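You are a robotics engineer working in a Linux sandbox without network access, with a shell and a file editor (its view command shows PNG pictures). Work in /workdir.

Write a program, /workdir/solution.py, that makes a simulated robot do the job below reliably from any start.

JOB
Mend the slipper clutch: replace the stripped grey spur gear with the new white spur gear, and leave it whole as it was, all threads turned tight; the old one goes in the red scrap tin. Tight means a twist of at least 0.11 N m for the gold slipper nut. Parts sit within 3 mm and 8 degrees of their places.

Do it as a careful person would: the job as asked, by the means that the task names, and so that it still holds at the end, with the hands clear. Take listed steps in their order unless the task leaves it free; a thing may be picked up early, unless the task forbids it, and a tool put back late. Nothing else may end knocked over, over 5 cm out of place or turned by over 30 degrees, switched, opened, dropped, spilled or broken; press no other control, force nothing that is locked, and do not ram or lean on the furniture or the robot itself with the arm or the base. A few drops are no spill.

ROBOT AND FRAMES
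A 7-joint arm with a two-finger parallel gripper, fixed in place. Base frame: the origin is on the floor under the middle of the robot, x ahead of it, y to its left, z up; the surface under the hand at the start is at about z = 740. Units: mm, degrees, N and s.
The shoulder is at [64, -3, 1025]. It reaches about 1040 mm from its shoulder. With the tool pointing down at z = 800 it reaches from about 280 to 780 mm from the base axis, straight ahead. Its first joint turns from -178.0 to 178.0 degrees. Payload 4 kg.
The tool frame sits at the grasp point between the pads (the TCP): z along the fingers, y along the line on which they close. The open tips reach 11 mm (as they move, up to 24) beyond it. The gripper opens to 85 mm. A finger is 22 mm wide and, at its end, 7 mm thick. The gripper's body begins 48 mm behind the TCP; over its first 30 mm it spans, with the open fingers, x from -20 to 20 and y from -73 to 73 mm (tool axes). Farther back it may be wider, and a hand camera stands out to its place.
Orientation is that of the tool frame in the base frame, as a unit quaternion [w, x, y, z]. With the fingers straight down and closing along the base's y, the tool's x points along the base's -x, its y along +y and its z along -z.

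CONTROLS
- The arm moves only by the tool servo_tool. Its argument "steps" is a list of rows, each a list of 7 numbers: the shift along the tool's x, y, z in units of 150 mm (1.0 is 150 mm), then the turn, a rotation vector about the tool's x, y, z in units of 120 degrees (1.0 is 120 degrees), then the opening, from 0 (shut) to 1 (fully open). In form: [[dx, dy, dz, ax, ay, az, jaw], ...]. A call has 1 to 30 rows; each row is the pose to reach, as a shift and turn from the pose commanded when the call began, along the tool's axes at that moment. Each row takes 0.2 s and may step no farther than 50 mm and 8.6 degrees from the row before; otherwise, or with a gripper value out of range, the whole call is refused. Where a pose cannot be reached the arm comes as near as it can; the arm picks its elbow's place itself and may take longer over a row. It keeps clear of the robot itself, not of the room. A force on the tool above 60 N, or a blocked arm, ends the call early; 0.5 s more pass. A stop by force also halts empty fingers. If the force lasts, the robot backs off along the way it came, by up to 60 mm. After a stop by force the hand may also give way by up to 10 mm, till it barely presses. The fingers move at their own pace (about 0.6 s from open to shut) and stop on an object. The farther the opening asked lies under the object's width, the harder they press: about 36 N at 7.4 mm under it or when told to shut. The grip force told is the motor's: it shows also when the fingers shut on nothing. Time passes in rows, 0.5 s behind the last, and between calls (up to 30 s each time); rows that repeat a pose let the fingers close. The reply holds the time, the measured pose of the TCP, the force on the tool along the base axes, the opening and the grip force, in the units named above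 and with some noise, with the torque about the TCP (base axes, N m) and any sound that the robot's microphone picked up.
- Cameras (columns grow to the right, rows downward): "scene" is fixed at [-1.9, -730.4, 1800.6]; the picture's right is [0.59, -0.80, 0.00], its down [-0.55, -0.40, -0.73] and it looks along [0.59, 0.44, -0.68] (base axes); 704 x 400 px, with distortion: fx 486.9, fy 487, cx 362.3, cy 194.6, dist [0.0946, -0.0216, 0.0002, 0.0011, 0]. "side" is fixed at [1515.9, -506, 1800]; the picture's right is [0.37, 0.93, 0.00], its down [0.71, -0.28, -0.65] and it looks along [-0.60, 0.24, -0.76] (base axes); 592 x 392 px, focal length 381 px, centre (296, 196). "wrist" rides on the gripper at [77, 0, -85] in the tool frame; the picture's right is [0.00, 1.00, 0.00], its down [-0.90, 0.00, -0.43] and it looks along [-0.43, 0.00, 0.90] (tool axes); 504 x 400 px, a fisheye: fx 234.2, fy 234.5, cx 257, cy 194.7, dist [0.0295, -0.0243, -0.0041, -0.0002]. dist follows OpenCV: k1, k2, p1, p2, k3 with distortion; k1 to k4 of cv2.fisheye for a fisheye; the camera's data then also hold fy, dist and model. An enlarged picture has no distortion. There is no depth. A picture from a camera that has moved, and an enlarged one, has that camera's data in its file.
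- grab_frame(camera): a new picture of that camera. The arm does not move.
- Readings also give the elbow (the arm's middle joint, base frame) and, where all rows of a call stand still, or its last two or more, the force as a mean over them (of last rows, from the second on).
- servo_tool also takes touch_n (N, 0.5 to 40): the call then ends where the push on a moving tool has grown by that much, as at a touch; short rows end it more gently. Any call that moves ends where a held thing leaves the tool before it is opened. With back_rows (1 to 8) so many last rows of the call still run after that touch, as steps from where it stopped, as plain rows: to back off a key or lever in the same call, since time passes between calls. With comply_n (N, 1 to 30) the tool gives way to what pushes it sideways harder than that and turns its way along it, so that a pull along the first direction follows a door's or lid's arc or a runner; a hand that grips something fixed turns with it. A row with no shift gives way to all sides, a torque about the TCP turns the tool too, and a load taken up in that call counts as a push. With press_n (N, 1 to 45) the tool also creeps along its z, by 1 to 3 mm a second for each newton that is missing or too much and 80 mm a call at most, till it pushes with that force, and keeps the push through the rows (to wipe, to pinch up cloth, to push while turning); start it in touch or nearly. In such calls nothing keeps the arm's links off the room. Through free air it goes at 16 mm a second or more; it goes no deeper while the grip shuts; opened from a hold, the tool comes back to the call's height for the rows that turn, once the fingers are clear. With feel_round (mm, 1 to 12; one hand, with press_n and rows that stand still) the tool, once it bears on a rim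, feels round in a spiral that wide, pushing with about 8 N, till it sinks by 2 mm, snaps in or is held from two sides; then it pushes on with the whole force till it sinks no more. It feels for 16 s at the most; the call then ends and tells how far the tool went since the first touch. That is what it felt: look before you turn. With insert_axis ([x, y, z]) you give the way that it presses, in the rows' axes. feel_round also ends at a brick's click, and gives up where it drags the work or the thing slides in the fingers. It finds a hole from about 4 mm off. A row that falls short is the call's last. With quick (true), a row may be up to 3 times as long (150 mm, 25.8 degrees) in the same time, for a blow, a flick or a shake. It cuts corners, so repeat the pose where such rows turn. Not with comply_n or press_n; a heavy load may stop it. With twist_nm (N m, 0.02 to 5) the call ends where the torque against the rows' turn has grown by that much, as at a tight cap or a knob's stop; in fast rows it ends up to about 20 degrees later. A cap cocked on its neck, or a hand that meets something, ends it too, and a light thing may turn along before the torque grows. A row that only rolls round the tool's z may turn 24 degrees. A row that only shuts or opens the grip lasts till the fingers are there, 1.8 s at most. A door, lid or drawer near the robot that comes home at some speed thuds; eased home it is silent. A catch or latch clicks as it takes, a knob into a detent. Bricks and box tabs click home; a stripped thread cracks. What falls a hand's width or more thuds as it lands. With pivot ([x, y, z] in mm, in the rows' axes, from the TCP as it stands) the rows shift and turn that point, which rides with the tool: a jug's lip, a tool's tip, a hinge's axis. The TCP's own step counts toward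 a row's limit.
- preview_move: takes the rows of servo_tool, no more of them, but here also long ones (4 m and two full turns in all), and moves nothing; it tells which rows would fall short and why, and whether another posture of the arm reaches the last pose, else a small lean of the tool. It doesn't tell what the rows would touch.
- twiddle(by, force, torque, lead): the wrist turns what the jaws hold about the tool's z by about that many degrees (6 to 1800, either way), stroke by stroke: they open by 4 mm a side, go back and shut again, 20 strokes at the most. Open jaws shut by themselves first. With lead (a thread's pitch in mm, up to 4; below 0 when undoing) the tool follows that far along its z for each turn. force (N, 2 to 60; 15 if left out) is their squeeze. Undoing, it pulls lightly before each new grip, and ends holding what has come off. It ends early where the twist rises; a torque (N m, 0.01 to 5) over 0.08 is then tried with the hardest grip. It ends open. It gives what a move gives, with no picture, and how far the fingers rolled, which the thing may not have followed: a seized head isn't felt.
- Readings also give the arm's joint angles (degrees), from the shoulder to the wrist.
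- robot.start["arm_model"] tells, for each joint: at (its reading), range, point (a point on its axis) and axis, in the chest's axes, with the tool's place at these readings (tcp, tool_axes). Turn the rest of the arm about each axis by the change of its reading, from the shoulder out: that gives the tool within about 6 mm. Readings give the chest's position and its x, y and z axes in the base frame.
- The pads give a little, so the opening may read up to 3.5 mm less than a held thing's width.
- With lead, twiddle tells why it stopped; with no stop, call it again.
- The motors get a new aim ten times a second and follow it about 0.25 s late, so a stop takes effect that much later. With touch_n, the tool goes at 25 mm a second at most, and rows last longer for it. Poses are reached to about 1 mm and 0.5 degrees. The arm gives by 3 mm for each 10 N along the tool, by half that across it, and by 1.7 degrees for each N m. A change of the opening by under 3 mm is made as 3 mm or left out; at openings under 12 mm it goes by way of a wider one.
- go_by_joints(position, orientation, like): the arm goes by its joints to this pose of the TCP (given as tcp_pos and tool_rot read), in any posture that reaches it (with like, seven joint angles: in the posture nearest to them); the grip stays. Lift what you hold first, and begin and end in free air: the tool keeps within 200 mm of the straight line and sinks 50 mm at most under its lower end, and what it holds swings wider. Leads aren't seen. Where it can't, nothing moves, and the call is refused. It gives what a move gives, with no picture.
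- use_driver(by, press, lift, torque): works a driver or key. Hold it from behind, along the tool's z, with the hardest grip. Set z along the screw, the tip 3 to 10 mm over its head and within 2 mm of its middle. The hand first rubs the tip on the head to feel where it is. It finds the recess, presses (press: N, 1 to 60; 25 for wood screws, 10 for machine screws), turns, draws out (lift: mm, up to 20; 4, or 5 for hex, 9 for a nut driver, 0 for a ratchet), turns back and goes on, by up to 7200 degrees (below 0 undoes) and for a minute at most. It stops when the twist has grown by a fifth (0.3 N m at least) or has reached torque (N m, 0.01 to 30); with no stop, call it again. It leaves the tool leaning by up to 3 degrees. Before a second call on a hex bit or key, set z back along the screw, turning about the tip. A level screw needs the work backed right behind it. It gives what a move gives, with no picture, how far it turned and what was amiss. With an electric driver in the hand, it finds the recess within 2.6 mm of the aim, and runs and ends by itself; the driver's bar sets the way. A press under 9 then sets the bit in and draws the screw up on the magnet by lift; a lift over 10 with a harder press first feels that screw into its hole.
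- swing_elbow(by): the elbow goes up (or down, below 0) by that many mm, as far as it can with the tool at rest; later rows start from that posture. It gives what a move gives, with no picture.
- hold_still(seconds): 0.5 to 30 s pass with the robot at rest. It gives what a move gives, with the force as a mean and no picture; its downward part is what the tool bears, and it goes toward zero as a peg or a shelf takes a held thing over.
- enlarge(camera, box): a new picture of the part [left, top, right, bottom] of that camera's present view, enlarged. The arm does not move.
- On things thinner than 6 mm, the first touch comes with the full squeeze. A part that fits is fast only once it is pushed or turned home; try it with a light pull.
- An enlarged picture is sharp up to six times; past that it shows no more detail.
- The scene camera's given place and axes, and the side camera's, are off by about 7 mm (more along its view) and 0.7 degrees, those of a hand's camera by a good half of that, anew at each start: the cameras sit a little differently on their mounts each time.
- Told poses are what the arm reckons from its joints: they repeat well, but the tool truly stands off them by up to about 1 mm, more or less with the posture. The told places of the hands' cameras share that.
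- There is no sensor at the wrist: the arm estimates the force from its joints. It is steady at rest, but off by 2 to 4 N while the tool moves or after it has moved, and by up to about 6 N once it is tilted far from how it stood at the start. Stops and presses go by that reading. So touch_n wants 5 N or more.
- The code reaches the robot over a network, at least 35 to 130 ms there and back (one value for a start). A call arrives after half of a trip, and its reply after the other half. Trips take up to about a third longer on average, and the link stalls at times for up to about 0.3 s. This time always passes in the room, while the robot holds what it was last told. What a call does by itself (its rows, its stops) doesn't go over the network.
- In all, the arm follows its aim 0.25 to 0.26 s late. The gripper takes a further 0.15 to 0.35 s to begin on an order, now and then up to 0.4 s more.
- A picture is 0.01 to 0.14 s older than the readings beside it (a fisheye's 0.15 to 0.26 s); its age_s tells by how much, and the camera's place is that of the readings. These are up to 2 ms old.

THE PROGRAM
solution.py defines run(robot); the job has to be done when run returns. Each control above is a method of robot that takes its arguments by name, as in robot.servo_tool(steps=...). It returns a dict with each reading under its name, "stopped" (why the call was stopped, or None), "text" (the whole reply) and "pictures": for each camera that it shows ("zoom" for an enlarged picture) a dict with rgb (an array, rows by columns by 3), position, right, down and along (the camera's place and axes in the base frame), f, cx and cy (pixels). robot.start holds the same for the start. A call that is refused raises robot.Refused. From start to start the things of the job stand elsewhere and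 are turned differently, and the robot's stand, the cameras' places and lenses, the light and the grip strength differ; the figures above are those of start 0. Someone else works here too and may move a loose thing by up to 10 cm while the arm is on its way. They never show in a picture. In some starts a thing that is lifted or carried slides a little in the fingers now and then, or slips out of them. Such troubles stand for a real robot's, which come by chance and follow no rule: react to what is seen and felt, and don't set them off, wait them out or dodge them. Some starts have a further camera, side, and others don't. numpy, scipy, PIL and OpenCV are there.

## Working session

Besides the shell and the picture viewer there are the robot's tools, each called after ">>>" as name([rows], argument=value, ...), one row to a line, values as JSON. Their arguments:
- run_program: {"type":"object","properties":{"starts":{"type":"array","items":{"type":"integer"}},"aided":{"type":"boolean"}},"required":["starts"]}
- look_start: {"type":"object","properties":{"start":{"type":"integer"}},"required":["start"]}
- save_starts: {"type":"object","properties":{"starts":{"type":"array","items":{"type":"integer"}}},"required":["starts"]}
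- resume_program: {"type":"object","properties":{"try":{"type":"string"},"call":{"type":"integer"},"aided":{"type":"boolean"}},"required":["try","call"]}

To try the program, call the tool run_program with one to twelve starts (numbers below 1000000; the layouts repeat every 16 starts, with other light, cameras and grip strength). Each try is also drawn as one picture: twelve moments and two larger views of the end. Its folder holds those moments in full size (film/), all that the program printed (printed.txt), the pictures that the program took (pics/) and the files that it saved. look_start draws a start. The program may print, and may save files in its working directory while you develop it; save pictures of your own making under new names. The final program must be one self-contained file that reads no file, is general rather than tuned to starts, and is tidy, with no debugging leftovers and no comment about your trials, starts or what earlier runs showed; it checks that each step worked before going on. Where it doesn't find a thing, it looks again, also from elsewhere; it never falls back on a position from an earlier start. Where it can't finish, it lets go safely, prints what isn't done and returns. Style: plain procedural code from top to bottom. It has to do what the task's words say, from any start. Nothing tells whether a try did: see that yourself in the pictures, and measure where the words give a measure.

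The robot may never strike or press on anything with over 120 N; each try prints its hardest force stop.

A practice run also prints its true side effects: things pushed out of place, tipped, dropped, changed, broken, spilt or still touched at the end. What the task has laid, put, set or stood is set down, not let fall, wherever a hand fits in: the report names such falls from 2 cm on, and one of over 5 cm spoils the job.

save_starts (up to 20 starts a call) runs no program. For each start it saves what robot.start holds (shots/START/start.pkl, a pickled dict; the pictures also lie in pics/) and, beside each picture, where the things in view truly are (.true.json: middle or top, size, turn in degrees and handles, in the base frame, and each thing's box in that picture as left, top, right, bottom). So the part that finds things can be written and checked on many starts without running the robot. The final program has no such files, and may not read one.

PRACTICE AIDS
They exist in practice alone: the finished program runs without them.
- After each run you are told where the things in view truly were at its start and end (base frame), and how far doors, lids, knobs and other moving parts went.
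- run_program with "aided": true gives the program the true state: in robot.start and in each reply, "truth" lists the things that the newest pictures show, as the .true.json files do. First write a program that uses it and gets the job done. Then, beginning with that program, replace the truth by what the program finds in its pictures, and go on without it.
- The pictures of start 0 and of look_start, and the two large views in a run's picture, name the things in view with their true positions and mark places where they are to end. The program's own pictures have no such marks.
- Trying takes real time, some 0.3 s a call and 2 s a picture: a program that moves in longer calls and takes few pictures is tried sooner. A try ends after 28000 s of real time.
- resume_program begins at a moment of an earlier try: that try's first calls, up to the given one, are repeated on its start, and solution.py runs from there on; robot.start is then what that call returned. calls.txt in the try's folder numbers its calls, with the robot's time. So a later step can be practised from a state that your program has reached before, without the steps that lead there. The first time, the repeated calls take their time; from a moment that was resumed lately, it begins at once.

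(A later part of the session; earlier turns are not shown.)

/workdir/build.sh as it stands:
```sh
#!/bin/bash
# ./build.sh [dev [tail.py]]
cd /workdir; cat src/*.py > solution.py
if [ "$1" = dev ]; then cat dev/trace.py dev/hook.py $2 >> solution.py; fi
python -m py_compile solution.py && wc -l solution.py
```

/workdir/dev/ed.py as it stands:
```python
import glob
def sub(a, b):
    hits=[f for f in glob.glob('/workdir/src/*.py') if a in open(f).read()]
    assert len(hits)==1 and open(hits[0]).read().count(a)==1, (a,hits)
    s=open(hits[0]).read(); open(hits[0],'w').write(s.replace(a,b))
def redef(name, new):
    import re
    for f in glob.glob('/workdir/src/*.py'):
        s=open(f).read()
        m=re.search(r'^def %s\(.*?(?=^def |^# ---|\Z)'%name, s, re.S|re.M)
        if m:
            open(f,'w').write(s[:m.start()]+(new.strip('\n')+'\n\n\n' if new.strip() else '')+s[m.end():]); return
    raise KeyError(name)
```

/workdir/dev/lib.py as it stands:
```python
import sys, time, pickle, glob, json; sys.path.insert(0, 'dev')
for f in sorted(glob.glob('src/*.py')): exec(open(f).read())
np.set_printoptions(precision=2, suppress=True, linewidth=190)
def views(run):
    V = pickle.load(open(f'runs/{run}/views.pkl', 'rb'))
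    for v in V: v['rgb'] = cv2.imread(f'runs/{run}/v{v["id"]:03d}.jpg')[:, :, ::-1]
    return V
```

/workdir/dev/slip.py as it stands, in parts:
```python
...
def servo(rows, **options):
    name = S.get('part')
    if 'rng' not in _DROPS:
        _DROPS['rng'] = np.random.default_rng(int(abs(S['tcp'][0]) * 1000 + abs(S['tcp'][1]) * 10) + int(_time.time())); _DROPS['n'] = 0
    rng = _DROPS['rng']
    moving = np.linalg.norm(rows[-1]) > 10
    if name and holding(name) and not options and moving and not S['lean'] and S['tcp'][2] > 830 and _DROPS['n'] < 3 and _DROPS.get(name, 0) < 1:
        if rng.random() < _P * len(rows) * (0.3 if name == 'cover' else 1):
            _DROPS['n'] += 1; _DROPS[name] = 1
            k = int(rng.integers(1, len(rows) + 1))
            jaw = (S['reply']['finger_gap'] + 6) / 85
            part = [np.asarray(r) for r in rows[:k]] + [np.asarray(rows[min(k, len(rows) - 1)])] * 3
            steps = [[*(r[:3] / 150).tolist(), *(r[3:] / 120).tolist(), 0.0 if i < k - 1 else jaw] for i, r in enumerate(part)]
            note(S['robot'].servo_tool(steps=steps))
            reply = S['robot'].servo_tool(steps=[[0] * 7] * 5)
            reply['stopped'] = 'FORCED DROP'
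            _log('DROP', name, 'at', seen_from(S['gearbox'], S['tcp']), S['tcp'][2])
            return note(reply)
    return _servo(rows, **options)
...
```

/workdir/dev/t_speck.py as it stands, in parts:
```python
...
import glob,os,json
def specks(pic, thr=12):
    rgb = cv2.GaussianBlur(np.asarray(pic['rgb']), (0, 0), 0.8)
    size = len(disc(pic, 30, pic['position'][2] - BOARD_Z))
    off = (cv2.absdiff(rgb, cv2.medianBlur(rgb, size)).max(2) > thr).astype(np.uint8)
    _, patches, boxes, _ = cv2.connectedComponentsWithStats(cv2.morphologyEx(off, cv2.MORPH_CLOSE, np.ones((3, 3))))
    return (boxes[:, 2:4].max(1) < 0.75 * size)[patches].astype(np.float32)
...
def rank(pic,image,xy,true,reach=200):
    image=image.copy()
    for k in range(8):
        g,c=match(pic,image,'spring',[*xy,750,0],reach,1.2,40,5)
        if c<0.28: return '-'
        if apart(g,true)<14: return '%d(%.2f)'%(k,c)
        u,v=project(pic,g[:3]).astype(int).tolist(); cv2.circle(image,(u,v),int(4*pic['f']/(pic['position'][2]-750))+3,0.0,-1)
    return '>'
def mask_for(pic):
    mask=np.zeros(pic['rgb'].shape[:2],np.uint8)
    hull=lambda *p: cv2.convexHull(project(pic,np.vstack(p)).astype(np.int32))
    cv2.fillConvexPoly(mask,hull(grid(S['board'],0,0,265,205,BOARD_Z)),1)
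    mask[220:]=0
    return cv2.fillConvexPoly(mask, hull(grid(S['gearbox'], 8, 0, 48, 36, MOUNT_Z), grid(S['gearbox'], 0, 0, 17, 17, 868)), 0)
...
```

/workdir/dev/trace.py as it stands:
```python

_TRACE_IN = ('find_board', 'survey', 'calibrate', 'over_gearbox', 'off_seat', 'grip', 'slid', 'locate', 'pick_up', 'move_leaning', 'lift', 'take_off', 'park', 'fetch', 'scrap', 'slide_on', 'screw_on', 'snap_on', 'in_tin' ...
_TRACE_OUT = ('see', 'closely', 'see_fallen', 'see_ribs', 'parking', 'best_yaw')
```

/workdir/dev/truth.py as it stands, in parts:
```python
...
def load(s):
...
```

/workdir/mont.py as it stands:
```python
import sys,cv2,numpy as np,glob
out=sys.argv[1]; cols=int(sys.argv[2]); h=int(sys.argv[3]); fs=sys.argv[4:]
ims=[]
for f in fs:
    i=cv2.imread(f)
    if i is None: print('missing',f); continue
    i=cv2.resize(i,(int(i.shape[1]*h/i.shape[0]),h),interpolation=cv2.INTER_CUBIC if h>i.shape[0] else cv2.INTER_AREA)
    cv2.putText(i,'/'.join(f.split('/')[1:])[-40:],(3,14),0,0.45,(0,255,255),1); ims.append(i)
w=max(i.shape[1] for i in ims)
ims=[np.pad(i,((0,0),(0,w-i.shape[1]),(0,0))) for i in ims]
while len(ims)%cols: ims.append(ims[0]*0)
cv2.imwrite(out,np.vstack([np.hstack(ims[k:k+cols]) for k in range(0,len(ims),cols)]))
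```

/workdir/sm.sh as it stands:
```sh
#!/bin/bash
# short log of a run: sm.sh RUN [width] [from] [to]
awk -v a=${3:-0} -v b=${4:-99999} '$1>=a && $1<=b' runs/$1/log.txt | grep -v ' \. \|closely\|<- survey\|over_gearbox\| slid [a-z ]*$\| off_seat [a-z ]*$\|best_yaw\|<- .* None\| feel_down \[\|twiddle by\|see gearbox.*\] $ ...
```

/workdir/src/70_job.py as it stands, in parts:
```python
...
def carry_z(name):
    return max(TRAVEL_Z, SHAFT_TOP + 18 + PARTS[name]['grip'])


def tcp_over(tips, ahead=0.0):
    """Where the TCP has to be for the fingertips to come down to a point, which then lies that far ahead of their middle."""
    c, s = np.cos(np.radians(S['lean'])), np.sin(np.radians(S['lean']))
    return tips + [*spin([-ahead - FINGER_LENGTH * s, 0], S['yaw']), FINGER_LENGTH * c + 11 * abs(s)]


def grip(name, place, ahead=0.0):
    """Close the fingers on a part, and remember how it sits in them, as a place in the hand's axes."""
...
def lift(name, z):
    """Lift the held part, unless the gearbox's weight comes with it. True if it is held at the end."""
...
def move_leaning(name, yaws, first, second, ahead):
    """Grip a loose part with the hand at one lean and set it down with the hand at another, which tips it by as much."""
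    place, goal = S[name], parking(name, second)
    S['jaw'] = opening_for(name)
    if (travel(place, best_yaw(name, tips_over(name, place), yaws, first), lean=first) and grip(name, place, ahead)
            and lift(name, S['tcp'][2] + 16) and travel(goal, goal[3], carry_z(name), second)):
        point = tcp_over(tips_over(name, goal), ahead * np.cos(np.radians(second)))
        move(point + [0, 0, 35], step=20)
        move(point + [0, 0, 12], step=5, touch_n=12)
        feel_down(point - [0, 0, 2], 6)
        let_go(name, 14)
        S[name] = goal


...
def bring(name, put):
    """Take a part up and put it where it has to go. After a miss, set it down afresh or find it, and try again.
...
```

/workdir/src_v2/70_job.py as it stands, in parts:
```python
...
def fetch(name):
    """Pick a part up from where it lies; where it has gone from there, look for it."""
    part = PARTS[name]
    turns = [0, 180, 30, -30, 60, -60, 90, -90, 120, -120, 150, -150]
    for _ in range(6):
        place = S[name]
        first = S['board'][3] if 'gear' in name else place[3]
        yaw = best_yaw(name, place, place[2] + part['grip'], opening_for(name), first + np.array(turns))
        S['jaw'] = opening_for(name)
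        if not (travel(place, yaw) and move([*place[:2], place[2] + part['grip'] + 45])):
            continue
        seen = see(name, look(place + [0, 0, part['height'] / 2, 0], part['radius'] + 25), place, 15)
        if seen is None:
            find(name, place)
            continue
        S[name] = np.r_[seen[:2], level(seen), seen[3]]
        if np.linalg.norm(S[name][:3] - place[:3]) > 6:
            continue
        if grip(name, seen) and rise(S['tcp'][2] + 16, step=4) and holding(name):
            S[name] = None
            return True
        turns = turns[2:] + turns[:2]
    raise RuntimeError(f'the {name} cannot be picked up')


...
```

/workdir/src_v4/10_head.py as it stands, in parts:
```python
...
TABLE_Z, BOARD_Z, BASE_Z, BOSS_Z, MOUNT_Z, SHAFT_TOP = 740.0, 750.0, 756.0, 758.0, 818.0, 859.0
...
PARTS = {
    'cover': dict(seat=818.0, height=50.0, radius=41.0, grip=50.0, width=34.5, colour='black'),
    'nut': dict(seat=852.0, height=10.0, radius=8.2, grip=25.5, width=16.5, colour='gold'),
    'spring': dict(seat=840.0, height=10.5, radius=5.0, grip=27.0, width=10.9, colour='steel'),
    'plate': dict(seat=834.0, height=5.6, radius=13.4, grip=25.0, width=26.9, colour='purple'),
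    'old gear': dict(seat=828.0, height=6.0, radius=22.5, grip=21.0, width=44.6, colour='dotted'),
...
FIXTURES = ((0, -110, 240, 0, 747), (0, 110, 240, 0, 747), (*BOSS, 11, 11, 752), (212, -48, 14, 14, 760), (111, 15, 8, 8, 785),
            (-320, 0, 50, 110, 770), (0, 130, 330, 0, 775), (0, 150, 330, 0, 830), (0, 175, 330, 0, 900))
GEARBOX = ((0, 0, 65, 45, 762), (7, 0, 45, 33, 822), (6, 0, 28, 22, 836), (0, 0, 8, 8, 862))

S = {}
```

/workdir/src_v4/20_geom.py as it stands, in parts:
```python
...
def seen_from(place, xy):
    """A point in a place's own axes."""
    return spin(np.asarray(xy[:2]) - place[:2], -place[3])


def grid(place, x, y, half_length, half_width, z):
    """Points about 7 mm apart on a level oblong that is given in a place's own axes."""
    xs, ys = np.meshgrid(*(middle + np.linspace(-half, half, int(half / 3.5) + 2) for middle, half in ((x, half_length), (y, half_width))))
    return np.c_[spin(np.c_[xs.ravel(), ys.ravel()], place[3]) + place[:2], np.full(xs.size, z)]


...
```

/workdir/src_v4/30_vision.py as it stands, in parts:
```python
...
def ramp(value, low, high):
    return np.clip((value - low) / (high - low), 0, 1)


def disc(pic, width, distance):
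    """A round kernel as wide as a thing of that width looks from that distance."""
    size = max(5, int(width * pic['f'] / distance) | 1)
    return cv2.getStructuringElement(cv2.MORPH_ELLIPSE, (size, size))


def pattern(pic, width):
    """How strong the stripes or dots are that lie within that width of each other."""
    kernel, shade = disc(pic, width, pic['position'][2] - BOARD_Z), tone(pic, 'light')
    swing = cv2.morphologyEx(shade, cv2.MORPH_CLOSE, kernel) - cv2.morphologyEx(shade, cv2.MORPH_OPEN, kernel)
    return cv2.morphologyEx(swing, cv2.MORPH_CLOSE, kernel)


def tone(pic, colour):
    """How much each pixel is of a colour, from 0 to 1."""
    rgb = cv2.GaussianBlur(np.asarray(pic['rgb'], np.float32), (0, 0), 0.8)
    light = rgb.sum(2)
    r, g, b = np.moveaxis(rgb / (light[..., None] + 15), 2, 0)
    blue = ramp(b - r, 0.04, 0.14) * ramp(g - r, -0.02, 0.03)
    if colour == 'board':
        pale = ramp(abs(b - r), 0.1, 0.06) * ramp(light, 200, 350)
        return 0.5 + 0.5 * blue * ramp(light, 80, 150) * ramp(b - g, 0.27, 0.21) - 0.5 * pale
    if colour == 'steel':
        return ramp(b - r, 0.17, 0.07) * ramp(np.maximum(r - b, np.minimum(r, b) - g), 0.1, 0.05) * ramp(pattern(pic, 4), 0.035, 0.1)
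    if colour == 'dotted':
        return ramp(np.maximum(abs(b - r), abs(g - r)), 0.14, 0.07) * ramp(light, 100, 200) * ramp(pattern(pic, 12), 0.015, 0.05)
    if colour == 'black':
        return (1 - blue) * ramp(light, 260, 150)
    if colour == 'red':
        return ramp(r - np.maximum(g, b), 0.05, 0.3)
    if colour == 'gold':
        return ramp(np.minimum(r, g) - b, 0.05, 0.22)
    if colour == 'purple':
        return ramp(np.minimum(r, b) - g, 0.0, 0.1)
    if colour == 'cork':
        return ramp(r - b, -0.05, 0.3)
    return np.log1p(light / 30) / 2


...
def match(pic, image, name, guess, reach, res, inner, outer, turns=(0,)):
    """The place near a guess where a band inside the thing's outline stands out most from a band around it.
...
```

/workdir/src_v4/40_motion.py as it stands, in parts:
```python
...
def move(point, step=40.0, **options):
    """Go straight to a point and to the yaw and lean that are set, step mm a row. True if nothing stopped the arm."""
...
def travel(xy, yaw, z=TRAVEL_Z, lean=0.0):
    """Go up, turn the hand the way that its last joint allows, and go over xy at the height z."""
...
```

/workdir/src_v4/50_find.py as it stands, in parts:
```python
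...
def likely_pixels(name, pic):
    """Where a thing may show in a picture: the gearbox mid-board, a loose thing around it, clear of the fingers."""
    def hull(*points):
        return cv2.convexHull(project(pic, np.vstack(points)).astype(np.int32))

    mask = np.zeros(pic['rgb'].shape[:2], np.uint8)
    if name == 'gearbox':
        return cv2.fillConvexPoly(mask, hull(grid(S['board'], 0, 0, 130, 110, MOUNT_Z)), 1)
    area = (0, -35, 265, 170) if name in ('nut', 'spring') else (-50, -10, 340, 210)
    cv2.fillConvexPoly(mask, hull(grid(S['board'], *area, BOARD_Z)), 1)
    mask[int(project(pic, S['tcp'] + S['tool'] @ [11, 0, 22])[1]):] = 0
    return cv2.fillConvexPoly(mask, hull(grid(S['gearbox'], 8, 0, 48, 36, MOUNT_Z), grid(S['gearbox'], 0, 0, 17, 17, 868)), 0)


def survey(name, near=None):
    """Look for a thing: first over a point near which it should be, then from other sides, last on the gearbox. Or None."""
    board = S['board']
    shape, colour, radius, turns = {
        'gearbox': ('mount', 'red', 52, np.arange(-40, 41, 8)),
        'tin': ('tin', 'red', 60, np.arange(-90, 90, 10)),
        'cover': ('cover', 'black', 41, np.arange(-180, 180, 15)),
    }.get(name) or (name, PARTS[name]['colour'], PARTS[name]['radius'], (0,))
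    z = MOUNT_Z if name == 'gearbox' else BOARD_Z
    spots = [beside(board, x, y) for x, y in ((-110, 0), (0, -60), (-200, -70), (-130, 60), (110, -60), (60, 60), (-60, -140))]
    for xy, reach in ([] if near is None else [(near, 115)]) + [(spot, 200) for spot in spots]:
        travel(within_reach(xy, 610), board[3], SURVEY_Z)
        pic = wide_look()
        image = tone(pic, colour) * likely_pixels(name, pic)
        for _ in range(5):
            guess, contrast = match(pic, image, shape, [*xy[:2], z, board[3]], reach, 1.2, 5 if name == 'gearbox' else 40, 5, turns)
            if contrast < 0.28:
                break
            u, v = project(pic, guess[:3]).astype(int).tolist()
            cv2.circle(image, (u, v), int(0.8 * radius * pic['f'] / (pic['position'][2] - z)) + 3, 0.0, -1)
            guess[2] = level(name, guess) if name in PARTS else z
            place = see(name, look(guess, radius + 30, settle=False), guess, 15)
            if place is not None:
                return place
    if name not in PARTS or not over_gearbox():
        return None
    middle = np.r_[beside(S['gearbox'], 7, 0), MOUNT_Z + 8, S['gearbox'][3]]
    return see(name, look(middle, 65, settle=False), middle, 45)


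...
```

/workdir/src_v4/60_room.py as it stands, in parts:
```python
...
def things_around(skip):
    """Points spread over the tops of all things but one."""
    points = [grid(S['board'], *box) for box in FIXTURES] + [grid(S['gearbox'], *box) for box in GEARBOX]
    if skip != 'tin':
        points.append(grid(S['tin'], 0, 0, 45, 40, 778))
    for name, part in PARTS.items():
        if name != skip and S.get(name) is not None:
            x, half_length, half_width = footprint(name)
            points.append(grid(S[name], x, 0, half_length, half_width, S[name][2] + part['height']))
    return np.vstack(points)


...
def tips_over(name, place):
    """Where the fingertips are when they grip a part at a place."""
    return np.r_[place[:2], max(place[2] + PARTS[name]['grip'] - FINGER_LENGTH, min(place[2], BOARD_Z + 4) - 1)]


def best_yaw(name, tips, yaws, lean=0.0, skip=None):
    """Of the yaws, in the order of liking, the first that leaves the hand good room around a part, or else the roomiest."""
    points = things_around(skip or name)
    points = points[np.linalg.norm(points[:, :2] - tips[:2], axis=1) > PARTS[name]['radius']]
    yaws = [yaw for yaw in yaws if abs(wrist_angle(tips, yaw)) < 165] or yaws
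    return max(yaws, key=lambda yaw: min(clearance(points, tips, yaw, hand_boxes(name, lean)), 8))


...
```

```bash
cd /workdir && python - <<'EOF'
import sys; sys.path.insert(0,'/workdir/dev')
from ed import *
sub('''def tone(pic, colour):
    """How much each pixel is of a colour, from 0 to 1."""''','''def specks(pic, width):
    """The spots under that width that stand alone on a plain ground."""
    rgb = cv2.GaussianBlur(np.ascontiguousarray(pic['rgb'], np.uint8), (0, 0), 0.8)
    size = len(disc(pic, 1.3 * width, pic['position'][2] - BOARD_Z))
    off = cv2.morphologyEx(cv2.absdiff(rgb, cv2.medianBlur(rgb, size)).max(2), cv2.MORPH_CLOSE, np.ones((3, 3)))
    found = []
    for least in (12, 19, 32):
        _, patches, boxes, _ = cv2.connectedComponentsWithStats((off > least).astype(np.uint8))
        found.append((boxes[:, 2:4].max(1) < size / 1.3)[patches])
    return np.any(found, 0)


def tone(pic, colour):
    """How much each pixel is of a colour, from 0 to 1."""''')
sub('''    if colour == 'steel':
        return ramp(b - r, 0.17, 0.07) * ramp(np.maximum(r - b, np.minimum(r, b) - g), 0.1, 0.05) * ramp(pattern(pic, 4), 0.035, 0.1)
''','''    if colour == 'steel':
        return ramp(b - r, 0.17, 0.07) * ramp(np.maximum(r - b, np.minimum(r, b) - g), 0.1, 0.05) * ramp(pattern(pic, 4), 0.035, 0.1)
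    if colour == 'speck':
        return np.maximum(0.85 * tone(pic, 'steel'), specks(pic, 23) * ramp(np.maximum(r - b, np.minimum(r, b) - g), 0.1, 0.05))
''')
sub('''        'cover': ('cover', 'black', 41, np.arange(-180, 180, 15)),
''','''        'cover': ('cover', 'black', 41, np.arange(-180, 180, 15)),
        'spring': ('spring', 'speck', 7, (0,)),
''')
sub("area = (0, -35, 265, 170) if name","area = (15, -10, 280, 195) if name")
sub('''        for _ in range(5):
            guess, contrast = match(pic, image, shape''','''        for _ in range(6):
            guess, contrast = match(pic, image, shape''')
sub('''            (-320, 0, 50, 110, 770), (0, 130, 330, 0, 775), (0, 150, 330, 0, 830), (0, 175, 330, 0, 900))
''','''            (-320, 0, 50, 110, 770))
LEAFLET = ((0, 130, 330, 0, 775), (0, 150, 330, 0, 830), (0, 175, 330, 0, 900))
''')
sub('''    """Points spread over the tops of all things but one."""
    points = [grid(S['board'], *box) for box in FIXTURES] + [grid(S['gearbox'], *box) for box in GEARBOX]
''','''    """Points spread over the tops of all things but one. The leaflet is taken to stand as near as the loose parts allow."""
    back = max([0] + [seen_from(S['board'], S[name])[1] - 110 for name in PARTS if S.get(name) is not None])
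    points = [grid(S['board'], *box) for box in FIXTURES] + [grid(S['gearbox'], *box) for box in GEARBOX]
    points += [grid(S['board'], x, y + back, *rest) for x, y, *rest in LEAFLET]
''')
sub('''    if (travel(place, best_yaw(name, tips_over(name, place), yaws, first), lean=first) and grip(name, place, ahead)
            and lift(name, S['tcp'][2] + 16) and travel(goal, goal[3], carry_z(name), second)):''','''    if (travel(place, best_yaw(name, tips_over(name, place), yaws, first), lean=first)
            and move(tcp_over(tips_over(name, place), ahead) + [0, 0, 28], step=5, touch_n=12) and grip(name, place, ahead)
            and lift(name, S['tcp'][2] + 16) and travel(goal, goal[3], carry_z(name), second)):''')
EOF
python - <<'EOF'
import re
s=open('/workdir/dev/t_speck.py').read()
s=s.replace('def specks(pic, thr=12):','def specks0(pic, thr=12):').replace("grid(S['board'],0,0,265,205,BOARD_Z)","grid(S['board'],15,-10,280,195,BOARD_Z)").replace('int(4*pic','int(5.6*pic')
s=re.sub(r"    print\(tag.*\n","    print(tag,seen_from(S['board'],true).round(),true[2],'steel',rank(pic,st,xy,true),'speck',rank(pic,tone(pic,'speck')*m,xy,true))\n",s)
open('/workdir/dev/t_speck.py','w').write(s)
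EOF
cd /workdir; python dev/t_speck.py
```

```text
281 [-29. 160.] 746 steel > speck 0(0.77)
287 [-29. 160.] 746 steel > speck 0(0.77)
308 [-29. 160.] 746 steel 5(0.29) speck 0(0.75)
324 [-29. 160.] 746 steel - speck 6(0.45)
021_start106:55 [ -51. -150.] 746.0 steel 0(0.45) speck 3(0.62)
022_start112:37 [ 44. -78.] 756.0 steel 0(0.70) speck 0(0.61)
022_start115:24 [ 40. -67.] 756.0 steel 0(0.39) speck 1(0.68)
023_start130:40 [-110.  -77.] 756.0 steel 1(0.52) speck 1(0.77)
023_start130:45 [-109.  -78.] 756.0 steel 1(0.58) speck 0(0.77)
023_start132:40 [-74. -84.] 756.0 steel 0(0.52) speck 2(0.64)
023_start132:45 [-62. -70.] 756.0 steel 0(0.55) speck 0(0.83)
023_start133:40 [-72. -83.] 756.0 steel 2(0.64) speck 3(0.60)
023_start133:45 [-72. -84.] 756.0 steel 2(0.55) speck 3(0.60)
023_start134:44 [-73. -83.] 756.0 steel 1(0.46) speck 1(0.73)
023_start134:49 [-74. -83.] 756.0 steel 0(0.48) speck 2(0.67)
023_start135:40 [-31. -62.] 756.0 steel 1(0.39) speck 2(0.65)
023_start135:45 [-31. -62.] 756.0 steel 7(0.33) speck 4(0.48)
023_start136:40 [-73. -83.] 756.0 steel 1(0.43) speck 0(0.79)
023_start136:45 [-74. -83.] 756.0 steel 0(0.57) speck 0(0.81)
023_start137:40 [-73. -83.] 756.0 steel 0(0.81) speck 2(0.64)
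023_start137:45 [-72. -84.] 756.0 steel 0(0.80) speck 1(0.75)
024_start144:35 [ 27. -95.] 756.0 steel 0(0.45) speck 6(0.50)
024_start144:37 [ 27. -95.] 756.0 steel 1(0.45) speck >
025_start156:52 [-91. -75.] 756.0 steel 3(0.44) speck 2(0.66)
026_start161:40 [-186.   25.] 756.0 steel - speck 3(0.54)
026_start161:58 [-186.   25.] 756.0 steel 6(0.28) speck 1(0.62)
026_start163:58 [ 94. -64.] 756.0 steel 0(0.71) speck 5(0.56)
```

```bash
cd /workdir && python - <<'EOF'
import re
s=open('/workdir/dev/t_speck.py').read()
s=re.sub(r"    print\(tag.*\n","""    sp={t:specks0(pic,t)*g for t in (12,15,18,25)}
    print(tag,*[rank(pic,im,xy,true).ljust(8) for im in (st,np.maximum(.85*st,sp[15]),np.maximum(.85*st,sp[18]),np.maximum(.85*st,(sp[12]+sp[18])/2),np.maximum(.85*st,(sp[12]+sp[18]+sp[25])/3),.8*st+.8*sp[15],.8*st+.4*(sp[12]+sp[18]),.8*st+.3*(sp[12]+sp[18]+sp[25]))],sep=' ')\n""",s)
open('/workdir/dev/t_speck2.py','w').write(s)
EOF
python dev/t_speck2.py | awk '{printf "%-18s", $1; for(i=2;i<=NF;i++) printf "%-9s", $i; print ""}'
```

```text
281               >        0(0.74)  0(0.72)  0(0.73)  0(0.63)  0(0.68)  0(0.68)  0(0.67)  
287               >        0(0.65)  0(0.58)  0(0.67)  0(0.56)  0(0.61)  0(0.63)  0(0.59)  
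308               5(0.29)  0(0.69)  0(0.60)  0(0.65)  0(0.50)  0(0.77)  0(0.74)  0(0.66)  
324               -        0(0.36)  1(0.31)  1(0.37)  2(0.29)  0(0.45)  0(0.46)  0(0.42)  
021_start106:55   0(0.45)  0(0.61)  0(0.65)  0(0.62)  0(0.62)  0(0.81)  0(0.81)  0(0.90)  
022_start112:37   0(0.70)  1(0.65)  0(0.68)  0(0.65)  0(0.67)  0(1.05)  0(1.05)  0(1.15)  
022_start115:24   0(0.39)  0(0.71)  0(0.69)  4(0.46)  0(0.51)  0(0.88)  0(0.58)  0(0.72)  
023_start130:40   1(0.52)  0(0.73)  0(0.74)  0(0.75)  0(0.71)  0(1.00)  0(1.02)  0(1.06)  
023_start130:45   1(0.58)  0(0.79)  0(0.81)  0(0.79)  0(0.78)  0(1.10)  0(1.10)  0(1.17)  
023_start132:40   0(0.52)  0(0.75)  0(0.82)  0(0.72)  0(0.76)  0(1.02)  0(1.00)  0(1.10)  
023_start132:45   0(0.55)  0(0.86)  0(0.84)  0(0.83)  0(0.82)  0(1.12)  0(1.09)  0(1.17)  
023_start133:40   2(0.64)  0(0.78)  0(0.82)  1(0.68)  0(0.75)  0(1.14)  0(1.06)  0(1.19)  
023_start133:45   2(0.55)  1(0.72)  0(0.76)  1(0.68)  0(0.74)  0(1.01)  0(0.99)  0(1.11)  
023_start134:44   1(0.46)  0(0.85)  0(0.85)  0(0.79)  0(0.80)  0(1.04)  0(1.00)  0(1.09)  
023_start134:49   0(0.48)  0(0.80)  0(0.83)  0(0.73)  0(0.75)  0(1.02)  0(0.97)  0(1.06)  
023_start135:40   1(0.39)  4(0.33)  4(0.33)  4(0.33)  2(0.40)  4(0.31)  4(0.31)  2(0.52)  
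023_start135:45   7(0.33)  >        >        >        5(0.34)  >        >        3(0.44)  
023_start136:40   1(0.43)  0(0.86)  0(0.85)  0(0.82)  0(0.79)  0(1.03)  0(1.00)  0(1.06)  
023_start136:45   0(0.57)  0(0.83)  0(0.86)  0(0.83)  0(0.81)  0(1.12)  0(1.12)  0(1.19)  
023_start137:40   0(0.81)  1(0.67)  0(0.70)  1(0.67)  0(0.70)  0(1.19)  0(1.19)  0(1.28)  
023_start137:45   0(0.80)  1(0.71)  0(0.74)  1(0.63)  1(0.65)  0(1.20)  0(0.93)  0(1.11)  
024_start144:35   0(0.45)  4(0.38)  4(0.38)  3(0.38)  2(0.38)  4(0.36)  5(0.36)  5(0.36)  
024_start144:37   1(0.45)  5(0.38)  4(0.38)  4(0.38)  2(0.40)  6(0.36)  6(0.36)  2(0.48)  
025_start156:52   3(0.44)  0(0.79)  0(0.83)  0(0.74)  0(0.76)  0(0.99)  0(0.95)  0(1.04)  
026_start161:40   -        1(0.57)  1(0.61)  1(0.57)  1(0.58)  1(0.49)  3(0.46)  1(0.56)  
026_start161:58   6(0.28)  0(0.76)  0(0.79)  0(0.71)  0(0.73)  0(0.82)  0(0.77)  0(0.86)  
026_start163:58   0(0.71)  2(0.62)  0(0.75)  2(0.57)  0(0.60)  0(1.05)  0(0.86)  0(1.04)  
```

```bash
cd /workdir && python - <<'EOF'
import sys; sys.path.insert(0,'/workdir/dev')
from ed import *
sub('''    """The spots under that width that stand alone on a plain ground."""''','''    """How clearly each pixel belongs to a spot under that width that stands alone on a plain ground."""''')
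sub("for least in (12, 19, 32):","for least in (12, 18, 25):")
sub("return np.any(found, 0)","return np.mean(found, 0)")
sub("return np.maximum(0.85 * tone(pic, 'steel'), specks(pic, 23) * ramp(np.maximum(r - b, np.minimum(r, b) - g), 0.1, 0.05))","return 0.8 * tone(pic, 'steel') + 0.9 * specks(pic, 23) * plain")
sub("return ramp(b - r, 0.17, 0.07) * ramp(np.maximum(r - b, np.minimum(r, b) - g), 0.1, 0.05) * ramp(pattern(pic, 4), 0.035, 0.1)","return ramp(b - r, 0.17, 0.07) * plain * ramp(pattern(pic, 4), 0.035, 0.1)")
sub('''    if colour == 'board':
        pale''','''    plain = ramp(np.maximum(r - b, np.minimum(r, b) - g), 0.1, 0.05)
    if colour == 'board':
        pale''')
sub('"""How much each pixel is of a colour, from 0 to 1."""','"""How much each pixel is of a colour, from 0 to about 1."""')
EOF
python dev/t_speck.py | awk '{print $1,$NF}' | tr '\n' ' '
cat > dev/res207.py <<'EOF'


def get_bearings():
    S['mount'] = np.array([-2.91, -0.98, 2.57, 0.23, 0.3, 0.02])
    S['board'] = np.array([383, -462, 750, -90.]); S['gearbox'] = np.array([383, -462, 818, -90.])
    S['tin'] = np.array([445, -274, 740, -90.]); S['nut'] = np.array([311, -467, 750, -90.]); S['cover'] = np.array([330, -341, 750, -90.])
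    S['jaw'] = 25
    S['spring'] = survey('spring', np.array([470, -420, 900.]))
    bring('spring', slide_on)
    raise RuntimeError('end of test')
_run2 = run
def run(robot):
    robot.start.setdefault('arm_model', {'point': [[0, 0, 0]]})
    robot.start['arm_model'] = pickle.load(open('/workdir/shots/15/start.pkl', 'rb'))['arm_model'] if False else robot.start['arm_model']
    if 'wrist' not in (robot.start.get('pictures') or {}):
        robot.start['pictures'] = robot.grab_frame(camera='wrist')['pictures']
    _run2(robot)
EOF
./build.sh dev dev/res207.py; python - <<'EOF'
import pickle,glob
d=pickle.load(open('/workdir/shots/15/start.pkl','rb')); print(d['arm_model']['point'][0])
EOF
```

```text
281 0(0.67) 287 0(0.59) 308 0(0.66) 324 0(0.42) 021_start106:55 0(0.90) 022_start112:37 0(1.15) 022_start115:24 0(0.72) 023_start130:40 0(1.06) 023_start130:45 0(1.17) 023_start132:40 0(1.10) 023_start132:45 0(1.17) 023_start133:40 0(1.19) 023_start133:45 0(1.11) 023_start134:44 0(1.09) 023_start134:49 0(1.06) 023_start135:40 2(0.52) 023_start135:45 3(0.44) 023_start136:40 0(1.06) 023_start136:45 0(1.19) 023_start137:40 0(1.28) 023_start137:45 0(1.11) 024_start144:35 2(0.48) 024_start144:37 2(0.48) 025_start156:52 0(1.04) 026_start161:40 1(0.56) 026_start161:58 0(0.86) 026_start163:58 0(1.15) 1238 solution.py
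[60.0, 0.0, -128.4]
```

>>> resume_program(try="028_start207", call=252, aided=true)

```text
start 207: the program ran to its end; ended at 548 s after 33 calls; force stops 0; side effects: none; picture: runs/030_start207/film.png
truly, at the start (base frame, mm): new white spur gear middle [335.0, -250.0, 761.0], turned -90.0 degrees; black gear cover middle [383.0, -469.0, 843.0], turned -90.0 degrees; red scrap tin top [445.0, -274.0, 754.0], turned -90.0 degrees; long red spring middle [408.0, -109.0, 765.0], turned -90.0 degrees; gold shock body middle [405.0, -55.0, 767.0], turned -90.0 degrees; gold spring cup middle [408.0, -162.0, 754.0], turned -90.0 degrees; white spring divider middle [348.0, -162.0, 753.0], turned -90.0 degrees; shock stand middle [408.0, 48.0, 767.0], turned -90.0 degrees; red scrap tin middle [445.0, -274.0, 759.0], turned -90.0 degrees; shock pair leaflet middle [667.0, 48.0, 873.0], turned -90.0 degrees; grey parts board middle [408.0, 48.0, 753.0], turned -90.0 degrees
truly, at the end (base frame, mm): new white spur gear middle [383.0, -462.0, 831.0], turned -90.0 degrees; purple pressure plate middle [383.0, -462.0, 837.0], turned -90.0 degrees; slipper spring middle [383.0, -462.0, 846.0], turned 131.0 degrees; gold slipper nut middle [311.0, -467.0, 755.0], turned -8.0 degrees; black gear cover middle [330.0, -348.0, 775.0], turned -90.0 degrees; stripped grey spur gear middle [445.0, -274.0, 757.0], turned -180.0 degrees; red scrap tin top [445.0, -274.0, 754.0], turned -90.0 degrees; test gearbox middle [383.0, -462.0, 804.0], turned -90.0 degrees; blue parts board middle [383.0, -462.0, 751.0], turned -90.0 degrees; red scrap tin middle [445.0, -274.0, 759.0], turned -90.0 degrees; slipper clutch leaflet middle [661.0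, -519.0, 873.0], turned -93.0 degrees; gold spring cup middle [408.0, -162.0, 754.0], turned -90.0 degrees; white spring divider middle [348.0, -162.0, 753.0], turned -90.0 degrees; long red spring middle [408.0, -109.0, 765.0], turned -90.0 degrees; short blue spring middle [348.0, -109.0, 758.0], turned -90.0 degrees; gold shock body middle [405.0, -55.0, 767.0], turned -90.0 degrees
Not done: end of test. Left to do: cover (park), nut (park), spring (park), plate (park), old gear (scrap), new gear (slide_on), plate (slide_on), spring (slide_on), nut (screw_on), cover (snap_on)
sim 548.3 real 16 pics 7
```

```bash
cd /workdir && ./sm.sh 030_start207 190; grep -a closely runs/030_start207/log.txt | cut -c1-170; R=runs/030_start207; python mont.py m.png 4 300 $R/v00[0-6].jpg
```

```text
 511.4 survey spring [ 470. -420. 900.]
 513.7 PIC 0 tcp [ 470.2 -419.5 999.2] yaw -89.8 {'new': (383, -462, 831, -90, 0), 'plate': (383, -462, 837, -90, 0), 'nut': (311, -467, 755, -8, 0), 'cover': (330, -348, 775, -90, 0), 'old'
 513.7 PIC 1 tcp [ 470.2 -419.5 999.2] yaw -89.8 {'spring': (543, -433, 746, 41, 0)}
 513.7 see spring p1 15 -> [ 542.39 -433.75 740. -90. ] 
 513.7 fetch spring
 513.7 locate spring
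 517.3 see spring p2 15 -> [ 544.66 -431.18 740. -90. ] 
 517.3 see_fallen spring p2 -> None 
 517.3 pick_up spring <arr>
 524.1 see spring p3 15 -> [ 542.2 -434.28 740. -90. ] 
 528.2 <- grip True held [ 0.3 0. -27. 89.66] 
 530.5 <- pick_up True 
 530.5 <- fetch True 
 530.5 slide_on spring
 536.6 PIC 4 tcp [ 383.5 -462. 905.6] yaw -90.0 {'spring': (384, -461, 885, 131, 1)}
 536.6 see gearbox p4 25 -> [ 382.52 -462.51 818. -90.03] 
 536.6 <- slid 0.00 held [ 0.3 0. -27. 89.66] 
 541.6 <- feel_down 0.80 
 546.8 PIC 5 tcp [ 382.8 -462.5 914.9] yaw -90.0 {'spring': (383, -462, 846, 131, 0)}
 546.8 see gearbox p5 25 -> [ 382.62 -462.33 818. -90.06] 
 546.8 <- off_seat 0.42 
 546.8 <- slide_on True 
 546.8 leave 
 513.7   closely <pic 1> steel spring [ 541.75 -435.    740.    -90.  ] 15 2 3 -> [[ 542.39 -433.75  740.    -90.  ] 0.78]  
 517.3     closely <pic 2> steel spring [ 542.39 -433.75  740.    -90.  ] 15 2 3 -> [[ 544.66 -431.18  740.    -90.  ] 0.72]  
 524.1     closely <pic 3> steel spring [ 544.66 -431.18  740.    -90.  ] 15 2 3 -> [[ 542.2  -434.28  740.    -90.  ] 0.68]  
 536.6     closely <pic 4> red mount [ 383. -462.  818.  -90.] 25 5 3 <arr> -> [[ 382.52 -462.51  818.    -90.03] 0.78]  
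 546.8       closely <pic 5> red mount [ 382.52 -462.51  818.    -90.03] 25 5 3 <arr> -> [[ 382.62 -462.33  818.    -90.06] 0.86]  
```

View /workdir/m.png

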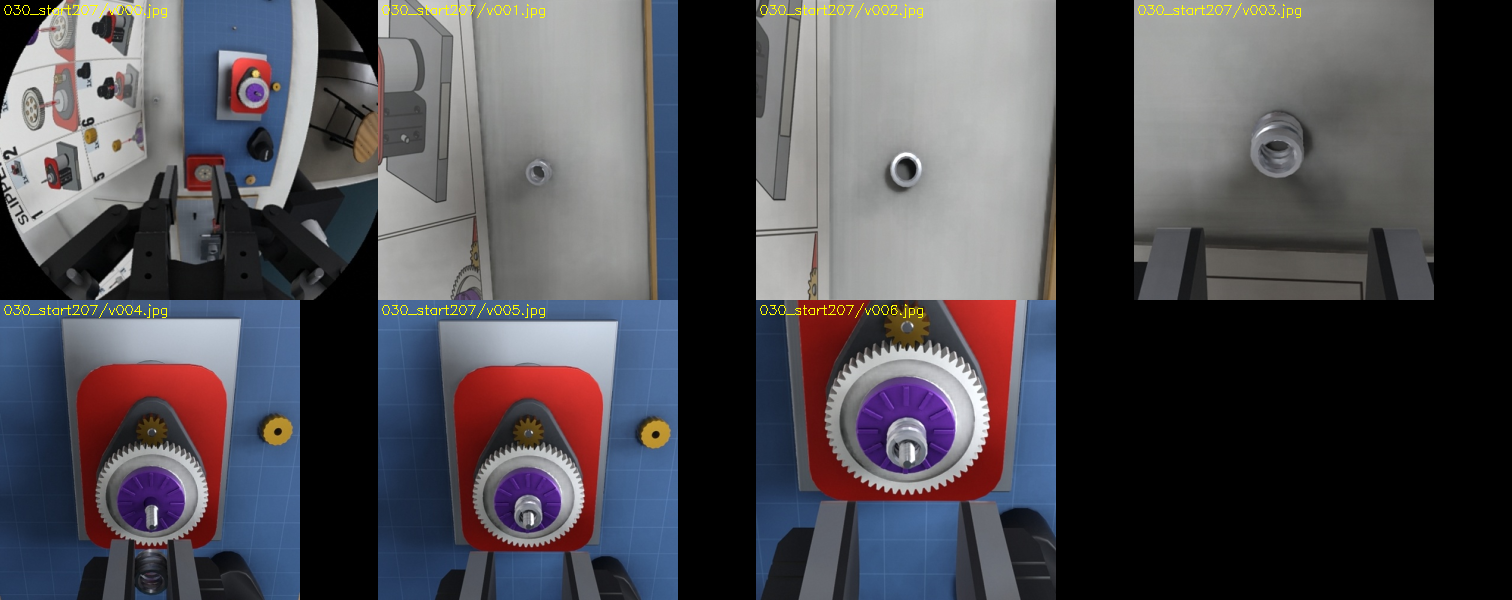

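```bash
cd /workdir && sed -e "s/(0.3 if name == 'cover' else 1)/({'cover': 0, 'old gear': 0, 'new gear': 0.3, 'plate': 0.6}.get(name, 1.6))/" dev/slip.py > dev/slip2.py && ./build.sh dev dev/slip2.py && cat dev/events.py | head -30
```

```text
1245 solution.py
# one line per run: everything out of the ordinary
import re, sys, glob
for d in sorted(glob.glob(f'runs/{sys.argv[1]}_*')):
    ev=[]; L=open(d+'/log.txt').read().split('\n'); started=False; cur=''; seat=[]
    for l in L:
        t=l[:6].strip(); b=re.sub(r' +',' ',l[6:]).strip()
        m=re.match(r'(take_off|fetch|park|scrap|slide_on|screw_on|snap_on) (.*)',b)
        if m: started=True; cur=m[1]+' '+m[2]
        if re.match(r'<- (take_off|fetch|park|scrap|slide_on|screw_on|snap_on|grip|pick_up|lift|in_tin|over_gearbox|feel_round) False',b): ev.append(f'{t} {cur}: {b[3:30].split(" held")[0]}')
        if b.startswith('survey') and started: ev.append(f'{t} {b[:16]}')
        if b.startswith('feel_round') and 'nut' not in cur: ev.append(f'{t} {cur} feel_round')
        if b.startswith('see') and b.endswith('None'): ev.append(f'{t} {b.split(" [")[0]} None')
        if 'thud' in b: ev.append(f'{t} thud')
        if 'out of reach' in b: ev.append(f'{t} short')
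        m=re.search(r'stopped in row \d+: (.{25})',b)
        if m and not m[1].startswith(('the force on the tool cha','it sank and')): ev.append(f'{t} {m[1]}')
        m=re.match(r'<- off_seat (\S+)',b)
        if m: seat.append(m[1])
    print(d[5:], 'seats', ' '.join(seat), '|', '; '.join(ev)[:900])
```

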